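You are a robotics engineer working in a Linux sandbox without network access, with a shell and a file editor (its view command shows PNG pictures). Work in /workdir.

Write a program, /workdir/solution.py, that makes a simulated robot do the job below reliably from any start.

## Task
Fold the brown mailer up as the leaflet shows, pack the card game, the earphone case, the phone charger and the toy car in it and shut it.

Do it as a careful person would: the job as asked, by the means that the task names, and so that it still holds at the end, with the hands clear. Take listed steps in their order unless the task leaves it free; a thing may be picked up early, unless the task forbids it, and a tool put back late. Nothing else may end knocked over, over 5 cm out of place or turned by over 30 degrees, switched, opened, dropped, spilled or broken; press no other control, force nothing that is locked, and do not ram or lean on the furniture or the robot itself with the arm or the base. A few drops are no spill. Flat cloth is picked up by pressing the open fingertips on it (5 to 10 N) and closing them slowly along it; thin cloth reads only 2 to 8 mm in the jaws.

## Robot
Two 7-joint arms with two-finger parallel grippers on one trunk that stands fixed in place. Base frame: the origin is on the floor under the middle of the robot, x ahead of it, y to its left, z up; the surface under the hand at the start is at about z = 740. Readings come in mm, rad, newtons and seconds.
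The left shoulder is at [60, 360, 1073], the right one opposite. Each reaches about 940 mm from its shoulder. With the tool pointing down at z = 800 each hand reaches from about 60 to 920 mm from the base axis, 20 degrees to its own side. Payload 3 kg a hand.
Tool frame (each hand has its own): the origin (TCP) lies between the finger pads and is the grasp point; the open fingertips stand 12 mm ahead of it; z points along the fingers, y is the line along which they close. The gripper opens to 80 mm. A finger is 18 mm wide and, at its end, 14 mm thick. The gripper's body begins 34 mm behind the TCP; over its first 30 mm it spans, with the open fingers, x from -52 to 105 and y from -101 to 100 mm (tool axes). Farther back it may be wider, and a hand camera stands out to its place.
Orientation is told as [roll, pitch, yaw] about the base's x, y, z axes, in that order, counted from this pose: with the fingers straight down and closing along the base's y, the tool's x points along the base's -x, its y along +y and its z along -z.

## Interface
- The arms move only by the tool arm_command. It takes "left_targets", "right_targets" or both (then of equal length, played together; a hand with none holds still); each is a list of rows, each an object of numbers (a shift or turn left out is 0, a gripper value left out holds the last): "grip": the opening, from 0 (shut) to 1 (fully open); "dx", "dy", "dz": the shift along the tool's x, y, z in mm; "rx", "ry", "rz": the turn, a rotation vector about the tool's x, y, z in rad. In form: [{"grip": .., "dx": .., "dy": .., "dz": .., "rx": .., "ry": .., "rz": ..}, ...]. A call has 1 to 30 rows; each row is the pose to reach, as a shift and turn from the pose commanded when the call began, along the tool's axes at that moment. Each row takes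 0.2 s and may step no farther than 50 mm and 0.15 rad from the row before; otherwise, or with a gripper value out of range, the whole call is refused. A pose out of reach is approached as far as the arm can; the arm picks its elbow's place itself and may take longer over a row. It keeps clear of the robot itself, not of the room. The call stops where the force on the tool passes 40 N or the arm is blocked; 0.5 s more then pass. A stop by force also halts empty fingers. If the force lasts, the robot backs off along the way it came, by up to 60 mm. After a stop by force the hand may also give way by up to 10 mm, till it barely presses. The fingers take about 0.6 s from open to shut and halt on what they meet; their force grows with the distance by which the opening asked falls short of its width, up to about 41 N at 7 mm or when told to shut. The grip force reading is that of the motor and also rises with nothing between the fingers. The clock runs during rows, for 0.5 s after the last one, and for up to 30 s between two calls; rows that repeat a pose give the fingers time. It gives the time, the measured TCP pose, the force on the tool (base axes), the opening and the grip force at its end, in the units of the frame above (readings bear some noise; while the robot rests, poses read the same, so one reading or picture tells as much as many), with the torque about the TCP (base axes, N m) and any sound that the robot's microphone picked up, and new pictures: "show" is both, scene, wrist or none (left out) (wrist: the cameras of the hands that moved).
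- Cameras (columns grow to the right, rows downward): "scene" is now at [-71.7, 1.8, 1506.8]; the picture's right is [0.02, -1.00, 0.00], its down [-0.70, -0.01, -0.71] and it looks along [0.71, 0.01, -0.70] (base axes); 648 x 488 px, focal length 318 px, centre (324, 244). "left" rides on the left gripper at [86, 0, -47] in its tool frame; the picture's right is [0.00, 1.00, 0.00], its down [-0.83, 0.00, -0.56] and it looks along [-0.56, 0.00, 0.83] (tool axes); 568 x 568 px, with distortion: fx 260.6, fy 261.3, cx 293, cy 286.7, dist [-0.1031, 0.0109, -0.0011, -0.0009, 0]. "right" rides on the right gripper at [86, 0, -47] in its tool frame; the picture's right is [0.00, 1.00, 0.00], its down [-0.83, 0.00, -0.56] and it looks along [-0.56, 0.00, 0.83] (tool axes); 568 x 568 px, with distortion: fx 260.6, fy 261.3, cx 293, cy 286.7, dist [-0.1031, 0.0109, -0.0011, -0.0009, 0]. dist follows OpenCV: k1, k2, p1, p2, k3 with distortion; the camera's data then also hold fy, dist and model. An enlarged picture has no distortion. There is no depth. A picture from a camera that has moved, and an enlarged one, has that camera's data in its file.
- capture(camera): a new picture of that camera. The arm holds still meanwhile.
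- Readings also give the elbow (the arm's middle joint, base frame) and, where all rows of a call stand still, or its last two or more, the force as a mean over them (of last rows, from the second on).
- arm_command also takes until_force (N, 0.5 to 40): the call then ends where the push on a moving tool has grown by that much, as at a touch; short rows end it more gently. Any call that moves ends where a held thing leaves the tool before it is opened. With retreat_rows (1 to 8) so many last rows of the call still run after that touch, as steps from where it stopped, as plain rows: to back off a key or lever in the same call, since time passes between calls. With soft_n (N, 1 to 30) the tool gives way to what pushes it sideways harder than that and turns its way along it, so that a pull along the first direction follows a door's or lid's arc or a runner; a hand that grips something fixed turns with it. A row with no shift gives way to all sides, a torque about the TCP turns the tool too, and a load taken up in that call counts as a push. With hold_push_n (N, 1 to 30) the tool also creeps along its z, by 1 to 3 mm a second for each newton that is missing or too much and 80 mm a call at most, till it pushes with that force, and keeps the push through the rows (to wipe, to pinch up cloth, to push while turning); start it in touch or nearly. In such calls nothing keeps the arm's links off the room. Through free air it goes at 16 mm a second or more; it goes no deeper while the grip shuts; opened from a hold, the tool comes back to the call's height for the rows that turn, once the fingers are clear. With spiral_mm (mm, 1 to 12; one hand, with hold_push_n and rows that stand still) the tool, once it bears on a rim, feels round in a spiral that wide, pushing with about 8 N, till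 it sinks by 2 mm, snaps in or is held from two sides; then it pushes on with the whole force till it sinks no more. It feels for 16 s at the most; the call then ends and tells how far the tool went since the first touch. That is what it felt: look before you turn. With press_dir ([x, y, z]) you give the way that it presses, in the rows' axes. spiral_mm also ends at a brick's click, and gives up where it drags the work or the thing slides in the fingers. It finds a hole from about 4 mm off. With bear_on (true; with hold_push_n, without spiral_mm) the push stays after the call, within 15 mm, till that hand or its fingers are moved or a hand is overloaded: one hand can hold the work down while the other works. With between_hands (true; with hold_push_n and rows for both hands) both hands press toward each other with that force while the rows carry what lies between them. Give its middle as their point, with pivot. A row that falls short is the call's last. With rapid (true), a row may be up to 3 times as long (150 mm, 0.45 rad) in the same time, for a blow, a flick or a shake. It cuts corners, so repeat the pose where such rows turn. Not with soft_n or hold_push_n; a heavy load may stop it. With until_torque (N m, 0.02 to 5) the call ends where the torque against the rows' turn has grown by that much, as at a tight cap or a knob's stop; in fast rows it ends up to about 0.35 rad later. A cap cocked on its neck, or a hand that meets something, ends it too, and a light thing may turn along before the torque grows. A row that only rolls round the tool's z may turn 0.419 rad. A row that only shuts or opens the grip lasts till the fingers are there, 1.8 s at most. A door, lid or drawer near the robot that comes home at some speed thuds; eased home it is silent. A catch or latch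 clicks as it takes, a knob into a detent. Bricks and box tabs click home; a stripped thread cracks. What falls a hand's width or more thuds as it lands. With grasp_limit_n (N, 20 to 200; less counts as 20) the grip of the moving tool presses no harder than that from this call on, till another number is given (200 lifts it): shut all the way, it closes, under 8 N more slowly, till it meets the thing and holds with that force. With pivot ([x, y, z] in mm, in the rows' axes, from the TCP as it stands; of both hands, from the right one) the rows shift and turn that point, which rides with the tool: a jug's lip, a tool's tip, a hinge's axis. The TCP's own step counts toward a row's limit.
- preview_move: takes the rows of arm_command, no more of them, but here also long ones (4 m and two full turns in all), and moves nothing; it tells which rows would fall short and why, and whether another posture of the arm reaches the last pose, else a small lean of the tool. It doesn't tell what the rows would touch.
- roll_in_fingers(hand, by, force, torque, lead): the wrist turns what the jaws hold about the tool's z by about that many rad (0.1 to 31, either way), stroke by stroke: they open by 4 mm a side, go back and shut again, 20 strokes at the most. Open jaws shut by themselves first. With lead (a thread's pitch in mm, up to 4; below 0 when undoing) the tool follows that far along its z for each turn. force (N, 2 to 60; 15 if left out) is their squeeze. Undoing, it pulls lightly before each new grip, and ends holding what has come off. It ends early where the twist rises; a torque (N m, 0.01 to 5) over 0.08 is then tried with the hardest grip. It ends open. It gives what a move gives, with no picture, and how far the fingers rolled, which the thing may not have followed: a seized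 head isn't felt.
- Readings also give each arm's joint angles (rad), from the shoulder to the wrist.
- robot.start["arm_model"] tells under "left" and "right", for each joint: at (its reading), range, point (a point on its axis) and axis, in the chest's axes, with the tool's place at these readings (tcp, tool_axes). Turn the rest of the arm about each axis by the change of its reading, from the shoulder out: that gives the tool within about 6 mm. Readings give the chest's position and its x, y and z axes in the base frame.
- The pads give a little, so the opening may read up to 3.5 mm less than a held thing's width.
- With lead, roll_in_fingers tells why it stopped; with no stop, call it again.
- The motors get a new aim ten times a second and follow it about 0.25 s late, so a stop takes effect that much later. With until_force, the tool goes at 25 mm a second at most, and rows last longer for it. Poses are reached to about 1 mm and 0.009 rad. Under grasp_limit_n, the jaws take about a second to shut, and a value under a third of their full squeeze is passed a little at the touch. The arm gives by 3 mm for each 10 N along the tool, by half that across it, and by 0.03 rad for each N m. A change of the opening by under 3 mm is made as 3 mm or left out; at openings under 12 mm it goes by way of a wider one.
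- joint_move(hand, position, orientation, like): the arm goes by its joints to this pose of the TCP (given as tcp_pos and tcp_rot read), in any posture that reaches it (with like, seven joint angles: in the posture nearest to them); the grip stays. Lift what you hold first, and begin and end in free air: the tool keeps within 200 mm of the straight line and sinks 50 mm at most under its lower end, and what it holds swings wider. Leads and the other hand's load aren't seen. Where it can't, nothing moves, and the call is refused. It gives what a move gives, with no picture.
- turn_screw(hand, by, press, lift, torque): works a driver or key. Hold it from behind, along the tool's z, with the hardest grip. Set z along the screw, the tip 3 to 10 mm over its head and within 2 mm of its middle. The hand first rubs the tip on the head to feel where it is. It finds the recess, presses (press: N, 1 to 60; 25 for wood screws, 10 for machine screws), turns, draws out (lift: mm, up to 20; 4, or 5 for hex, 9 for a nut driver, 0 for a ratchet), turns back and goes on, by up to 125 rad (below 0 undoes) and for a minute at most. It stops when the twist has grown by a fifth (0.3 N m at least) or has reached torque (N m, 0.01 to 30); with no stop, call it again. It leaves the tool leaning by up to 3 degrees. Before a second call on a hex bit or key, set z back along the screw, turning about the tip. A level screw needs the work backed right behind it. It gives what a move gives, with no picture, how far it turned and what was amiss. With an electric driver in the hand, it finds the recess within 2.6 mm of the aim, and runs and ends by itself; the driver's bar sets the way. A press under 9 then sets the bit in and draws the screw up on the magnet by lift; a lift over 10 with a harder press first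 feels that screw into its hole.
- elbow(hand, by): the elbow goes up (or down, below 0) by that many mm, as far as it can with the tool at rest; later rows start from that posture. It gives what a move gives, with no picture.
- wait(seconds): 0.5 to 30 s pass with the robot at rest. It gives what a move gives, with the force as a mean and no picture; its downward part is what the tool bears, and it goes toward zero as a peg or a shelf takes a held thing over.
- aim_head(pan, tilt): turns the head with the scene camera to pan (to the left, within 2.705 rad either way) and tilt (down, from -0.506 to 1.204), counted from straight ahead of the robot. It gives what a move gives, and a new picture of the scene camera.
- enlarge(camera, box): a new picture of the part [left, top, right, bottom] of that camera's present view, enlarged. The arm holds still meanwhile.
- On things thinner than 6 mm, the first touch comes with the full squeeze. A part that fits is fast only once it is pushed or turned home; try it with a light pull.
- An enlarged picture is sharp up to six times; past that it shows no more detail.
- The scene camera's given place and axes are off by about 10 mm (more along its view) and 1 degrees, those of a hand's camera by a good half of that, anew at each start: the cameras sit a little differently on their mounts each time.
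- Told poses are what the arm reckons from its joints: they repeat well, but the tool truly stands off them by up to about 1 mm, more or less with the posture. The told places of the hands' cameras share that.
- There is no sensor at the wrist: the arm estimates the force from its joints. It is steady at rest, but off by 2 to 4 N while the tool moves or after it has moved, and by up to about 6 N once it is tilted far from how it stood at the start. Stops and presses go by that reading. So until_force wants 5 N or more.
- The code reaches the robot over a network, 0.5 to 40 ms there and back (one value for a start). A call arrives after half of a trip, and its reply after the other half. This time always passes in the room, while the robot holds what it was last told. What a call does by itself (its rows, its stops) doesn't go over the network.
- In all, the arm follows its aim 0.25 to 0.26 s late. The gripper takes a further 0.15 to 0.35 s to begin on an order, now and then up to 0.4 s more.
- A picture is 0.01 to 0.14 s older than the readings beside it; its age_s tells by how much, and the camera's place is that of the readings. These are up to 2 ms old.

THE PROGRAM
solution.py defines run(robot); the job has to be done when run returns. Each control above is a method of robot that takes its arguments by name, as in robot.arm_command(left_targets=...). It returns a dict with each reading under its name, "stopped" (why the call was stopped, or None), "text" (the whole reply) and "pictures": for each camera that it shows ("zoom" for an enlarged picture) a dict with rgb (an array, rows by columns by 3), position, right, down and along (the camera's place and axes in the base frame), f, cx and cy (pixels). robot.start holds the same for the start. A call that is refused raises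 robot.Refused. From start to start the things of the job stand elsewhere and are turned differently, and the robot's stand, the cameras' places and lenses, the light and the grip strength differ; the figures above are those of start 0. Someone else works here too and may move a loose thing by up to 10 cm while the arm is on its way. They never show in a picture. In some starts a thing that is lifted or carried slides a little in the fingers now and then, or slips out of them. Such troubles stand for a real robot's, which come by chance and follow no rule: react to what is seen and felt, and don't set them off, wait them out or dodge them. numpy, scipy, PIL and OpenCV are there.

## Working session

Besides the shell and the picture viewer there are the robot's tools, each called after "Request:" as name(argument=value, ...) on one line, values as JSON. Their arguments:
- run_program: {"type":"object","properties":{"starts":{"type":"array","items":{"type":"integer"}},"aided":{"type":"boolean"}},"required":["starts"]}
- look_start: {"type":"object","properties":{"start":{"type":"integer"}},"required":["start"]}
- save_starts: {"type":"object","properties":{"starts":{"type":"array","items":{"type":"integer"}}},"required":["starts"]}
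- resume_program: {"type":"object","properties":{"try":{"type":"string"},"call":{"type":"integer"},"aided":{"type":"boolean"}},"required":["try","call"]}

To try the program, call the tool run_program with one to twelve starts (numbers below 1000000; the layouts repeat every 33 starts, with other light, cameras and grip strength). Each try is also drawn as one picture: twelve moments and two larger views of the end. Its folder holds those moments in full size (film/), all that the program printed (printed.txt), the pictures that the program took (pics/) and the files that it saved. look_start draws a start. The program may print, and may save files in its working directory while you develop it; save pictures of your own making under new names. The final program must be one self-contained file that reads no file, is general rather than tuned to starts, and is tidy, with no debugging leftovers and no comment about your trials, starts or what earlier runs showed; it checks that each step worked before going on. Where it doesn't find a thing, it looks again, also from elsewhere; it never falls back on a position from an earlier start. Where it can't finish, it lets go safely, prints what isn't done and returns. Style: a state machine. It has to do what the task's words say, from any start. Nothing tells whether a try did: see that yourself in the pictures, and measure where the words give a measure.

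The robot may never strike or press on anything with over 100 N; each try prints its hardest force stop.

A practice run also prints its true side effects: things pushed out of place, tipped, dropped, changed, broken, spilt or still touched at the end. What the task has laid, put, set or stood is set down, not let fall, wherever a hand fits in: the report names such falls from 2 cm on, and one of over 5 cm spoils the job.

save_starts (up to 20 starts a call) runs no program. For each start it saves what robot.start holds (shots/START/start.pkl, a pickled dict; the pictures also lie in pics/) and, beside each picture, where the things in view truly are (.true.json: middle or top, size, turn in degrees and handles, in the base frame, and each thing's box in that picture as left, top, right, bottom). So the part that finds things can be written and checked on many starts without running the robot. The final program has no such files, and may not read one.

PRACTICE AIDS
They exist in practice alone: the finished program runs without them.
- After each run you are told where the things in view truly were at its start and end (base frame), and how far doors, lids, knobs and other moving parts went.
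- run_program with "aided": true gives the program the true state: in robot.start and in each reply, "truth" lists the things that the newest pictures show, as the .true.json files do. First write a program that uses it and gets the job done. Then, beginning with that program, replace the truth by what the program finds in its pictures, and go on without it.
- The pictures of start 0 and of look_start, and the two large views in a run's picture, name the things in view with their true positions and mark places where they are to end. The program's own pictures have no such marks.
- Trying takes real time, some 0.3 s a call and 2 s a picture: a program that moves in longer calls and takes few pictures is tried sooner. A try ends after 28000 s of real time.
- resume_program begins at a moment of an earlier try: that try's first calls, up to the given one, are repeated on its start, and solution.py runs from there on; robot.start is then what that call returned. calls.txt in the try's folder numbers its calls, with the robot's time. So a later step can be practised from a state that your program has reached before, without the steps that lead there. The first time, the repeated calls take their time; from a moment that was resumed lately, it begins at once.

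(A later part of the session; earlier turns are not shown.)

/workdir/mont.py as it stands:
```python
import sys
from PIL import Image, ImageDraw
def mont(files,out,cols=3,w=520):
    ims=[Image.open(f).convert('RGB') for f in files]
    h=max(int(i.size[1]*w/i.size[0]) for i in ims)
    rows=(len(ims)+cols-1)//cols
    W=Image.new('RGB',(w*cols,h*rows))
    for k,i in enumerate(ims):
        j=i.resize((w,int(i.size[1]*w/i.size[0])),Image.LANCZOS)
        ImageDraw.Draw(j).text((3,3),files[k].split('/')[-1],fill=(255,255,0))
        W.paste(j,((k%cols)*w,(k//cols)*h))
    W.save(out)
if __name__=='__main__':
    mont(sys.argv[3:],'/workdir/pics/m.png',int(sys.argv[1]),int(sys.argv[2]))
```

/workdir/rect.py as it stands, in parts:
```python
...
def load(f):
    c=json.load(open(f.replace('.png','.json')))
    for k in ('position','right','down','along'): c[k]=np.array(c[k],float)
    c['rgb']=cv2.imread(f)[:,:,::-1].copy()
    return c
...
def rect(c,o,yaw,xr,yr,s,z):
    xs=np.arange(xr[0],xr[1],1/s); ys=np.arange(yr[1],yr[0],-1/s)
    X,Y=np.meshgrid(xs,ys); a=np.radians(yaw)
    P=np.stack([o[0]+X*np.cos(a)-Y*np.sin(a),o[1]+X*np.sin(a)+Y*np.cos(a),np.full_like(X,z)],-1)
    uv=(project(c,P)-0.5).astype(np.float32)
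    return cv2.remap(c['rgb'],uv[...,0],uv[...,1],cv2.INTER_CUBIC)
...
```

Request:
run_program(starts=[3], aided=true)

```text
start 3: the program ran to its end; ended at 24 s after 20 calls; force stops 1, the hardest at 40 N; side effects: parcel is still touched; parcel flap is still touched; picture: runs/017_start3/film.png
truly, at the start (base frame, mm): brown mailer middle [608.0, 56.0, 741.0], turned 3.0 degrees; card game middle [704.0, -373.0, 753.0], turned -151.0 degrees; brown mailer inside top [608.0, 60.0, 743.0], turned 3.0 degrees; earphone case middle [769.0, -326.0, 755.0], turned -60.0 degrees; phone charger middle [717.0, -245.0, 755.0], turned -66.0 degrees; toy car middle [646.0, -288.0, 754.0], turned -50.0 degrees; brown mailer back wall middle [603.0, 142.0, 741.0], turned to -0.0 degrees (shut 90.0, open 0.0); brown mailer lid middle [598.0, 225.0, 741.0], turned to -0.0 degrees (shut 90.0, open 0.0); brown mailer left back ear middle [488.0, 133.0, 741.0], turned to 0.0 degrees (shut 90.0, open 0.0); brown mailer right back ear middle [718.0, 147.0, 741.0], turned to 0.0 degrees (shut 90.0, open 0.0); brown mailer left outer wall middle [486.0, 49.0, 741.0], turned to -0.0 degrees (shut 90.0, open 0.0); brown mailer right outer wall middle [730.0, 64.0, 741.0], turned to -0.0 degrees (shut 90.0, open 0.0); brown mailer front wall middle [613.0, -29.0, 741.0], turned to 0.0 degrees (shut 90.0, open 0.0); brown mailer left lid wing middle [495.0, 220.0, 741.0], turned to 0.0 degrees (shut 90.0, open 0.0); brown mailer right lid wing middle [701.0, 233.0, 741.0], turned to 0.0 degrees (shut 90.0, open 0.0); brown mailer left wall top middle [453.0, 47.0, 741.0], turned to -0.0 degrees (shut 90.0, open 0.0)
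truly, at the end (base frame, mm): brown mailer middle [619.0, -28.0, 742.0], turned 4.0 degrees; card game middle [704.0, -373.0, 753.0], turned -151.0 degrees; brown mailer inside top [619.0, -24.0, 743.0], turned 4.0 degrees; earphone case middle [769.0, -326.0, 755.0], turned -60.0 degrees; phone charger middle [717.0, -245.0, 755.0], turned -66.0 degrees; toy car middle [646.0, -288.0, 754.0], turned -50.0 degrees; brown mailer tuck flap middle [602.0, 221.0, 741.0], turned to 0.0 degrees (shut 90.0, open 0.0); brown mailer back wall middle [613.0, 58.0, 741.0], turned to -0.0 degrees (shut 90.0, open 0.0); brown mailer lid middle [607.0, 141.0, 741.0], turned to -0.0 degrees (shut 90.0, open 0.0); brown mailer left back ear middle [499.0, 48.0, 742.0], turned to 0.0 degrees (shut 90.0, open 0.0); brown mailer right lid wing middle [710.0, 150.0, 742.0], turned to 0.0 degrees (shut 90.0, open 0.0); brown mailer left lid wing middle [504.0, 135.0, 742.0], turned to 0.0 degrees (shut 90.0, open 0.0); brown mailer left outer wall middle [497.0, -36.0, 742.0], turned to 0.0 degrees (shut 90.0, open 0.0); brown mailer right back ear middle [728.0, 64.0, 742.0], turned to 0.0 degrees (shut 90.0, open 0.0); brown mailer front wall middle [625.0, -113.0, 742.0], turned to 0.7 degrees (shut 90.0, open 0.0); brown mailer right outer wall middle [741.0, -19.0, 742.0], turned to 0.0 degrees (shut 90.0, open 0.0)
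truly, parts that move: brown mailer back wall turns from 90 (shut) to 0 (open) degrees: -0 at the start, -0.5 to 10.2 on the way, -0 at the end; brown mailer lid turns from 90 (shut) to 0 (open) degrees: -0 at the start, -0 to 11.6 on the way, -0 at the end; brown mailer left back ear turns from 90 (shut) to 0 (open) degrees: 0 at the start, 0 to 0 on the way, 0 at the end; brown mailer right back ear turns from 90 (shut) to 0 (open) degrees: 0 at the start, 0 to 0 on the way, 0 at the end; brown mailer left outer wall turns from 90 (shut) to 0 (open) degrees: -0 at the start, -0 to 0.1 on the way, 0 at the end; brown mailer right outer wall turns from 90 (shut) to 0 (open) degrees: -0 at the start, -0 to 0.1 on the way, 0 at the end; brown mailer front wall turns from 90 (shut) to 0 (open) degrees: 0 at the start, 0 to 0.7 on the way, 0.7 at the end; brown mailer left lid wing turns from 90 (shut) to 0 (open) degrees: 0 at the start, 0 to 0 on the way, 0 at the end
 t=6 r tip[  0.4 -37.7   5.9] F[-4.5  0.3 18.6] g70.1 l tip[ -0.6 297.8   0.3] F[0.3 0.1 0.4] g0.0
 t=7 l tip[ -0.1 290.    0.5] F[-0.3  4.8 -0.7] g0.0
 t=9 l tip[ -0.6 275.9  73.8] F[1.6 5.7 0.8] g0.0
  TRUTH 20 ([608.0, 56.0, 742.0], 4.0, 0) Lo=0 Ro=0 F=0 B=10 lid=12 tuck=4 LFe=0 RFe=0 Lw=0 Rw=0
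   TXT ['stops so far: 1, the hardest at 40 N', 'stopped in row 5 (right hand): the force on the tool passed its limit at 40 N (the readings are from after the stop); the commanded pose is now the measured one']
 t=11 l tip[ -0.3 245.1 125.1] F[-0.5  0.   2.1] g0.0
  TRUTH 70 ([608.0, 56.0, 741.0], 3.0, 0) Lo=0 Lt=-0 Ro=0 Rt=-0 F=1 B=0 lid=3 tuck=0 LFe=0 RFe=0
   TXT ['stops so far: 1, the hardest at 40 N']
  TRUTH rel ([608.0, 56.0, 741.0], 4.0, 0) Lo=0 Lt=-0 Ro=0 Rt=-0 F=1 B=0 tuck=0 LFe=0 RFe=0 RBe=-0
   TXT ['stops so far: 1, the hardest at 40 N']
 t=19 l tip[ -0.6 246.9   7. ] F[1.1 1.2 0.5] g60.5
  TRUTH down ([609.0, 56.0, 742.0], 4.0, 0) Lo=0 Ro=0 F=1 B=-0 lid=2 tuck=0 LFe=0 RFe=0 Lw=0 Rw=0
   TXT ['stops so far: 1, the hardest at 40 N']
 t=20 l tip[  0.4 247.1   2.7] F[-7.1  2.7 23.5] g60.2
   TXT ['stops so far: 1, the hardest at 40 N']
 t=21 l tip[  3.2 230.5   2.9] F[ 0.3  9.9 18.9] g60.5
  TRUTH 225 ([612.0, 41.0, 742.0], 4.0, 0) Lo=0 Ro=0 F=1 B=-0 lid=0 tuck=0 LFe=0 RFe=0 Lw=0 Rw=0
   TXT ['stops so far: 1, the hardest at 40 N']
 t=22 l tip[  3.6 196.4   2.7] F[ 0.3 10.6 21.4] g60.2
  TRUTH 190 ([616.0, 9.0, 742.0], 4.0, 0) Lo=0 Ro=0 F=1 B=-0 lid=0 tuck=0 LFe=0 LBe=0 Lw=0 Rw=0
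   TXT ['stops so far: 1, the hardest at 40 N']
 t=24 l tip[  4.  156.6   2.8] F[ 0.4 11.8 21.8] g60.2
  TRUTH 150 ([619.0, -28.0, 742.0], 4.0, 0) Lo=0 Ro=0 F=1 B=-0 lid=-0 tuck=0 LBe=0 RBe=0 Lw=0 Rw=0
```

```bash
cd /workdir; ls runs/017_start3/film runs/017_start3/pics/*zoom.png | tr '\n' ' '; cat runs/017_start3/calls.txt | head -9 | tr '\n' ';'; python3 mont.py 2 640 $(ls runs/017_start3/pics/*zoom.png | head -2)
```

```text
runs/017_start3/pics/008_zoom.png runs/017_start3/pics/010_zoom.png runs/017_start3/pics/012_zoom.png runs/017_start3/pics/015_zoom.png runs/017_start3/pics/018_zoom.png runs/017_start3/pics/020_zoom.png runs/017_start3/pics/023_zoom.png  runs/017_start3/film: 00_0s.png 01_0s.png 02_5s.png 03_5s.png 04_9s.png 05_9s.png 06_19s.png 07_19s.png 08_24s.png 09_24s.png 10_24s.png 11_24s.png 1 3.2 s arm_command;2 4.3 s arm_command;3 5.5 s arm_command;4 6.8 s arm_command;5 9.3 s arm_command;6 9.4 s capture;7 9.4 s enlarge;8 10.9 s arm_command;9 10.9 s enlarge;
```

View /workdir/pics/m.png

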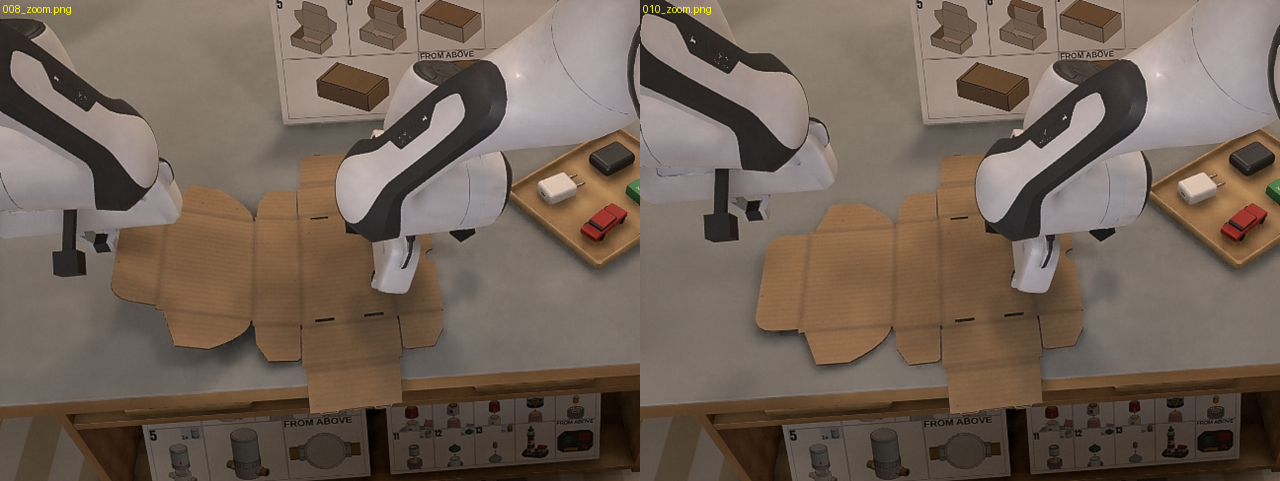

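```bash
cd /workdir
python3 - <<'EOF'
from rect import *
for cam in ('left','right','scene'):
    c=load(f'shots/3/pics/000_{cam}.png')
    im=rect(c,(0,0),0,(340,500),(-300,400),1,740).astype(float)
    out=[]
    for y in (-200,-100,250,350):
        row=im[400-y-8:400-y+8].mean(0); g=np.abs(np.diff(row[:,2]-row[:,0])); out.append((y,340+int(np.argmax(g)),round(g.max())))
    print(cam,out)
EOF
```

```text
left [(-200, 380, 12), (-100, 389, 19), (250, 396, 18), (350, 384, 16)]
right [(-200, 416, 8), (-100, 417, 8), (250, 340, 0), (350, 340, 0)]
scene [(-200, 419, 5), (-100, 421, 4), (250, 462, 6), (350, 422, 4)]
```

```bash
cd /workdir && ls && cat lib.py && cat exp/e9.py && ls runs exp
```

```text
__pycache__
exp
geo.py
lib.py
lib0.py
mk.sh
mont.py
pics
rect.py
runs
shots
solution.py
start0
top.py
import numpy as np, cv2
from scipy.spatial.transform import Rotation as Rot
np.set_printoptions(precision=1,suppress=True,linewidth=200)
R0=np.diag([-1.,1,-1])
D=np.pi/180
def rpy2R(r): return Rot.from_euler('xyz',r).as_matrix()@R0
def R2rpy(R): return Rot.from_matrix(R@R0).as_euler('xyz')
def rv(v): return Rot.from_rotvec(v).as_matrix()
def Rz(a): return rv([0,0,a*D])
def Rx(a): return rv([a*D,0,0])
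def Ry(a): return rv([0,a*D,0])
def V(*a): return np.array(a,float)
def logR(R): return Rot.from_matrix(R).as_rotvec()
HANDS=('left','right')
SH={'left outer wall':'Lo','left wall top':'Lt','left inner wall':'Li','right outer wall':'Ro','right wall top':'Rt','right inner wall':'Ri',
 'front wall':'F','back wall':'B','lid':'lid','tuck flap':'tuck','left front ear':'LFe','right front ear':'RFe','left back ear':'LBe','right back ear':'RBe','left lid wing':'Lw','right lid wing':'Rw'}
class Bot:
    def __init__(s,robot):
        s.r=robot; s.last=robot.start; s.p={}; s.R={}; s.g={}
        for h in HANDS: s.sync(h); s.g[h]=None
        s.o=V(0,0,740); s.M=np.eye(3); s.ang={}; s.n=0
    def sync(s,h):
        s.p[h]=np.array(s.last[h+'_tcp_pos'],float); s.R[h]=rpy2R(s.last[h+'_tcp_rot'])
    def frame(s,x,y,yaw): s.o=V(x,y,740); s.M=Rz(yaw)
    def W(s,tip,R,off=(0,0,12)):
        """pose of tcp in base, for tool point off at tip (mailer frame)"""
        Rw=s.M@R
        return s.o+s.M@np.array(tip,float)-Rw@np.array(off,float),Rw
    def tip(s,h,off=(0,0,12)):
        p=np.array(s.last[h+'_tcp_pos']); R=rpy2R(s.last[h+'_tcp_rot'])
        return s.M.T@(p+R@np.array(off,float)-s.o)
    def F(s,h): return s.M.T@np.array(s.last[h+'_wrist_force'])
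    def dense(s,h,way,step,turn):
        out=[]; p,R=s.p[h],s.R[h]; cnt=[]
        for w in way:
            d=np.linalg.norm(w[0]-p); a=np.linalg.norm(logR(R.T@w[1]))
            cnt.append(int(max(np.ceil(d/step-1e-6),np.ceil(a/turn-1e-6),1))); p,R=w[0],w[1]
        return cnt
    def run(s,ways,step=40,turn=.13,say=True,tag='',**kw):
        cn=[s.dense(h,w,step,turn) for h,w in ways.items()]
        cnt=np.max(cn,0); seq={}
        for h,way in ways.items():
            p,R=s.p[h],s.R[h]; seq[h]=[]
            for w,n in zip(way,cnt):
                r=logR(R.T@w[1])
                for i in range(1,n+1):
                    seq[h].append((p+(w[0]-p)*i/n,R@rv(r*i/n),w[2] if len(w)>2 else None))
                p,R=w[0],w[1]
        N=int(sum(cnt)); k=0
        while k<N:
            m=min(30,N-k)
            for h in ways:
                for j in range(m):
                    if np.linalg.norm(logR(s.R[h].T@seq[h][k+j][1]))>2.9: m=j; break
            args={}
            for h in ways:
                rows=[]
                for p,R,g in seq[h][k:k+m]:
                    row=dict(zip(('dx','dy','dz','rx','ry','rz'),map(float,np.r_[s.R[h].T@(p-s.p[h]),logR(s.R[h].T@R)])))
                    if g is not None: row['grip']=float(np.clip(g/80,0,1)); s.g[h]=g
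                    rows.append(row)
                args[h+'_targets']=rows
            s.last=r=s.r.arm_command(**args,**kw); k+=m
            bad=r['stopped'] is not None
            for h in ways:
                s.p[h],s.R[h]=seq[h][k-1][:2]
                e=np.linalg.norm(np.array(r[h+'_tcp_pos'])-s.p[h]); ea=np.linalg.norm(logR(s.R[h].T@rpy2R(r[h+'_tcp_rot'])))
                if bad or e>22 or ea>.1 or 'hold_push_n' in kw or 'soft_n' in kw:
                    if not bad and 'hold_push_n' not in kw and 'soft_n' not in kw: print('   OFF',h,round(e,1),round(ea,3))
                    s.sync(h)
            extra=[l for l in r['text'].split('\n') if not l.startswith(('left_','right_','time:','chest ','head ','left joints allow','right joints allow'))]
            extra=[l.replace('the commanded pose now lies on the row\'s line, as far along as the tool got','').replace('the force on the tool changed by as much as was asked','touch')[:200] for l in extra]
            if extra: print('   TXT',extra)
            if bad: break
        if say: print(tag,'t=%.0f'%r['time'],*[f"{h[0]} tip{s.tip(h)} F{s.F(h)} g{r[h+'_finger_gap']}" for h in ways])
        return r
    def go(s,h,*way,**kw): return s.run({h:way},**kw)
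    def to(s,h,tip,R,g=None,off=(0,0,12),**kw): return s.run({h:[s.W(tip,R,off)+(g,)]},**kw)
    def wait(s,t): s.last=s.r.wait(seconds=t)
    def truth(s,r,say=True,tag=''):
        a={}; pose=None
        for t in r.get('truth',[]):
            n=t['name']
            if n=='brown mailer': pose=t
            if n[13:] in SH: a[SH[n[13:]]]=t['now']
        s.ang.update(a); s.things={t['name']:t for t in r.get('truth',[])}
        if pose: s.pose=pose
        if say: print('  TRUTH',tag,(pose['centre'],pose['yaw'],pose['tilt']) if pose else None,' '.join(f'{k}={a[k]:.0f}' for k in SH.values() if k in a))
        return a
    def look(s,tag='',size=200,reframe=False,cam='scene',at=(0,40,40)):
        if cam=='scene':
            if not hasattr(s,'sc'): s.sc=s.r.capture(camera='scene')['pictures']['scene']
            c=s.sc; d=s.o+s.M@np.array(at,float)-c['position']; z=d@c['along']
            u=c['cx']+c['f']*(d@c['right'])/z; v=c['cy']+c['f']*(d@c['down'])/z
            r=s.r.enlarge(camera='scene',box=[int(u-size/2),int(v-size*.375),int(u+size/2),int(v+size*.375)])
        else: r=s.r.capture(camera=cam)
        a=s.truth(r,tag=tag)
        if reframe: s.frame(s.pose['centre'][0],s.pose['centre'][1],s.pose['yaw'])
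        return a
def T(yaw=0,lx=0,ly=0):
    """tool orientation in the mailer frame: yaw 0 = camera toward -x, closing along y; lean: body leans toward +x by lx, +y by ly (deg)"""
    return rv([-ly*D,lx*D,0])@Rz(yaw)@R0
def run(robot):
    b=Bot(robot); b.truth(robot.start,say=False); b.frame(*b.pose['centre'][:2],3.3)
    P,H='left','right'
    Rp=T(0); x=0; Rh=T(90,0,-18); off=(0,-14,12)
    b.run({P:[b.W((x,285,80),Rp,off)+(0,)],H:[b.W((0,-38,100),Rh)+(70,)]},say=False)
    b.run({H:[b.W((0,-38,14),Rh)],P:[b.W((x,283,8),Rp,off)]},say=False)
    b.run({H:[b.W((0,-38,-3),Rh)],P:[b.W((x,283,0),Rp,off)]},step=6)
    b.to(P,(x,273.5,0.2),Rp,off=off,step=3)
    arc=lambda a:b.W((x,56.5+(217-min(a,10)*.1-a*.03)*np.cos(a*D),0.2+(217-a*.1)*np.sin(a*D)),Rp,off)
    b.go(P,*[arc(a) for a in (.5,1,2,3,5,7,10,13,16,20)])
    a=b.look('20',size=260)
    if a.get('B',0)<8: return
    b.go(P,*[arc(a) for a in range(25,75,5)])
    b.look('70',size=260)
    b.go(P,*[arc(a) for a in range(60,20,-10)],b.W((x,300,100),Rp,off),say=False)
    b.look('rel',size=260)
    R=T(90)
    b.go(P,b.W((x,300,190),R)+(60,),b.W((x,225,190),R),b.W((x,238,120),R),b.W((x,245,60),R),b.W((x,245,8),R),step=25)
    b.look('down',size=260)
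    b.to(P,(x,245,-6),R,step=5)
    for y in (225,190,150):
        b.to(P,(x,y,-6),R,step=8)
        b.look(y,size=260)
        if b.last['stopped']: break
exp:
e1.py
e2.py
e3.py
e4.py
e5.py
e6.py
e7.py
e8.py
e9.py

runs:
002_start0
003_start0
004_start1
005_start1
006_start1
007_start1
008_start1
009_start1
010_start1
011_start1
012_start1
013_start3
014_start3
015_start3
016_start3
017_start3
```

View /workdir/start0/pics/000_scene.png

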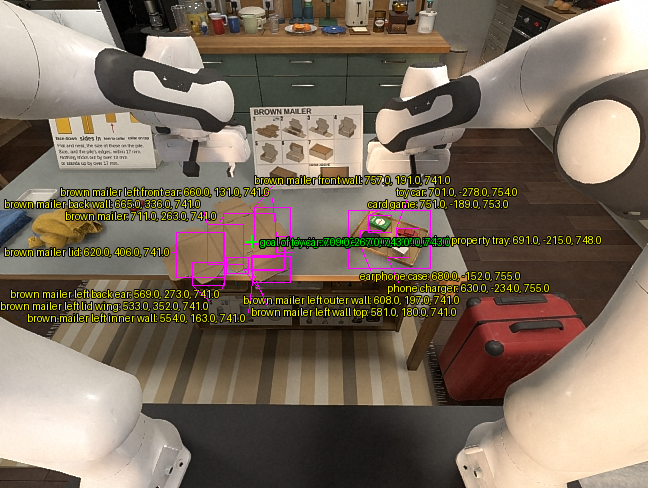

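```bash
cd /workdir && ls runs/002_start0 runs/002_start0/pics runs/003_start0/pics pics; cat exp/e1.py | head -40; cat shots/3/pics/000_scene.true.json | head -c 6000
```

```text
pics:
leaf.png
m.png
mont.png

runs/002_start0:
calls.txt
film
film.png
pics
printed.txt
solution.py

runs/002_start0/pics:
000_left.json
000_left.png
000_right.json
000_right.png
000_scene.json
000_scene.png
001_zoom.json
001_zoom.png
002_zoom.json
002_zoom.png
003_zoom.json
003_zoom.png
004_zoom.json
004_zoom.png
005_zoom.json
005_zoom.png
006_zoom.json
006_zoom.png
007_zoom.json
007_zoom.png
008_zoom.json
008_zoom.png

runs/003_start0/pics:
000_left.json
000_left.png
000_right.json
000_right.png
000_scene.json
000_scene.png
002_zoom.json
002_zoom.png
003_zoom.json
003_zoom.png
004_zoom.json
004_zoom.png
005_zoom.json
005_zoom.png
006_zoom.json
006_zoom.png
011_zoom.json
011_zoom.png
015_zoom.json
015_zoom.png
018_zoom.json
018_zoom.png
022_zoom.json
022_zoom.png
026_zoom.json
026_zoom.png
029_zoom.json
029_zoom.png
030_scene.json
030_scene.png
031_right.json
031_right.png
def run(robot):
    b=Bot(robot); b.truth(robot.start); b.frame(*b.pose['centre'][:2],b.pose['yaw'])
    # right hand holds the right outer wall, fingers spread along y
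    Rr=T(180,25,0)
    b.run({'right':[b.W((125,20,120),Rr)+(60,)],'left':[b.W((-60,-160,200),T(90))+(0,)]})
    b.to('right',(125,20,12),Rr)
    b.to('right',(125,20,-5),Rr,until_force=15,step=3)
    b.wait(.5); print(b.F('right'),b.tip('right'))
    Rl=T(90)
    b.to('left',(-45,-135,20),Rl)
    b.to('left',(-45,-135,-5),Rl,until_force=6,step=2)
    b.wait(.5); print(b.F('left'),b.tip('left'))
    z=b.tip('left')[2]
    b.to('left',(-45,-135,0.3),Rl)
    b.to('left',(-45,-110,0.3),Rl,until_force=6,step=2)
    b.wait(.5); print(b.F('left'),b.tip('left'))
    y0=b.tip('left')[1]
    b.look('touch')
    for a in (5,10,20,30,45):
        b.to('left',(-45,y0+58*(1-np.cos(a*D))+.5,0.3+58*np.sin(a*D)),Rl,step=3)
        b.look(a)
{"time_s": 0.0, "things": [{"name": "brown mailer", "centre": [608.0, 56.0, 741.0], "size": [186.0, 113.0, 3.0], "yaw": 3.0, "tilt": 0, "foot_top_z": [740.0, 743.0], "box": [261, 223, 301, 271]}, {"name": "card game", "centre": [704.0, -373.0, 753.0], "size": [45.0, 68.0, 17.0], "yaw": -151.0, "tilt": 0, "foot_top_z": [745.0, 762.0], "box": [394, 206, 418, 224]}, {"name": "brown mailer inside", "top": [608.0, 60.0, 743.0], "size": [142.0, 86.0], "yaw": 3.0}, {"name": "earphone case", "centre": [769.0, -326.0, 755.0], "size": [58.0, 44.0, 20.0], "yaw": -60.0, "tilt": 0, "foot_top_z": [745.0, 765.0], "box": [379, 195, 398, 209]}, {"name": "phone charger", "centre": [717.0, -245.0, 755.0], "size": [64.0, 36.0, 20.0], "yaw": -66.0, "tilt": 0, "foot_top_z": [745.0, 765.0], "box": [358, 208, 378, 221]}, {"name": "toy car", "centre": [646.0, -288.0, 754.0], "size": [70.0, 30.0, 19.0], "yaw": -50.0, "tilt": 0, "foot_top_z": [745.0, 764.0], "box": [376, 220, 395, 236]}, {"name": "brown mailer back wall", "centre": [603.0, 142.0, 741.0], "moves": "turns", "axis":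 [1.0, 0.06, 0.0], "pivot": [605.0, 113.0, 741.0], "now": -0.0, "shut_open": [90.0, 0.0], "box": [243, 227, 263, 273]}, {"name": "brown mailer lid", "centre": [598.0, 225.0, 741.0], "moves": "turns", "axis": [1.0, 0.06, 0.0], "pivot": [601.0, 171.0, 741.0], "now": -0.0, "shut_open": [90.0, 0.0], "box": [205, 230, 244, 275]}, {"name": "brown mailer left back ear", "centre": [488.0, 133.0, 741.0], "handles": [[469.0, 128.0, 741.0]], "moves": "turns", "axis": [-0.06, 1.0, 0.0], "pivot": [513.0, 137.0, 741.0], "now": 0.0, "shut_open": [90.0, 0.0], "box": [244, 270, 262, 287]}, {"name": "brown mailer right back ear", "centre": [718.0, 147.0, 741.0], "handles": [[737.0, 144.0, 741.0]], "moves": "turns", "axis": [0.06, -1.0, 0.0], "pivot": [693.0, 148.0, 741.0], "now": 0.0, "shut_open": [90.0, 0.0], "box": [244, 216, 261, 228]}, {"name": "brown mailer left outer wall", "centre": [486.0, 49.0, 741.0], "moves": "turns", "axis": [-0.06, 1.0, 0.0], "pivot": [515.0, 51.0, 741.0], "now": -0.0, "shut_open": [90.0, 0.0], "box": [262, 267, 303, 288]}, {"name": "brown mailer right outer wall", "centre": [730.0, 64.0, 741.0], "moves": "turns", "axis": [0.06, -1.0, 0.0], "pivot": [701.0, 62.0, 741.0], "now": -0.0, "shut_open": [90.0, 0.0], "box": [261, 211, 296, 226]}, {"name": "brown mailer front wall", "centre": [613.0, -29.0, 741.0], "moves": "turns", "axis": [-1.0, -0.06, 0.0], "pivot": [611.0, 0.0, 741.0], "now": 0.0, "shut_open": [90.0, 0.0], "box": [295, 222, 320, 266]}, {"name": "brown mailer left lid wing", "centre": [495.0, 220.0, 741.0], "handles": [[474.0, 231.0, 741.0]], "moves": "turns", "axis": [-0.06, 1.0, 0.0], "pivot": [516.0, 219.0, 741.0], "now": 0.0, "shut_open": [90.0, 0.0], "box": [207, 270, 242, 288]}, {"name": "brown mailer right lid wing", "centre": [701.0, 233.0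, 741.0], "handles": [[720.0, 245.0, 741.0]], "moves": "turns", "axis": [0.06, -1.0, 0.0], "pivot": [680.0, 229.0, 741.0], "now": 0.0, "shut_open": [90.0, 0.0], "box": [212, 221, 243, 233]}, {"name": "brown mailer left wall top", "centre": [453.0, 47.0, 741.0], "moves": "turns", "axis": [-0.06, 1.0, 0.0], "pivot": [457.0, 47.0, 741.0], "now": -0.0, "shut_open": [90.0, 0.0], "box": [264, 283, 302, 289]}]}
```

```bash
cd /workdir && python mont.py 2 760 runs/003_start0/pics/002_zoom.png runs/003_start0/pics/003_zoom.png runs/003_start0/pics/004_zoom.png runs/003_start0/pics/005_zoom.png; cat mont.py
```

```text
import sys
from PIL import Image, ImageDraw
def mont(files,out,cols=3,w=520):
    ims=[Image.open(f).convert('RGB') for f in files]
    h=max(int(i.size[1]*w/i.size[0]) for i in ims)
    rows=(len(ims)+cols-1)//cols
    W=Image.new('RGB',(w*cols,h*rows))
    for k,i in enumerate(ims):
        j=i.resize((w,int(i.size[1]*w/i.size[0])),Image.LANCZOS)
        ImageDraw.Draw(j).text((3,3),files[k].split('/')[-1],fill=(255,255,0))
        W.paste(j,((k%cols)*w,(k//cols)*h))
    W.save(out)
if __name__=='__main__':
    mont(sys.argv[3:],'/workdir/pics/m.png',int(sys.argv[1]),int(sys.argv[2]))
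```

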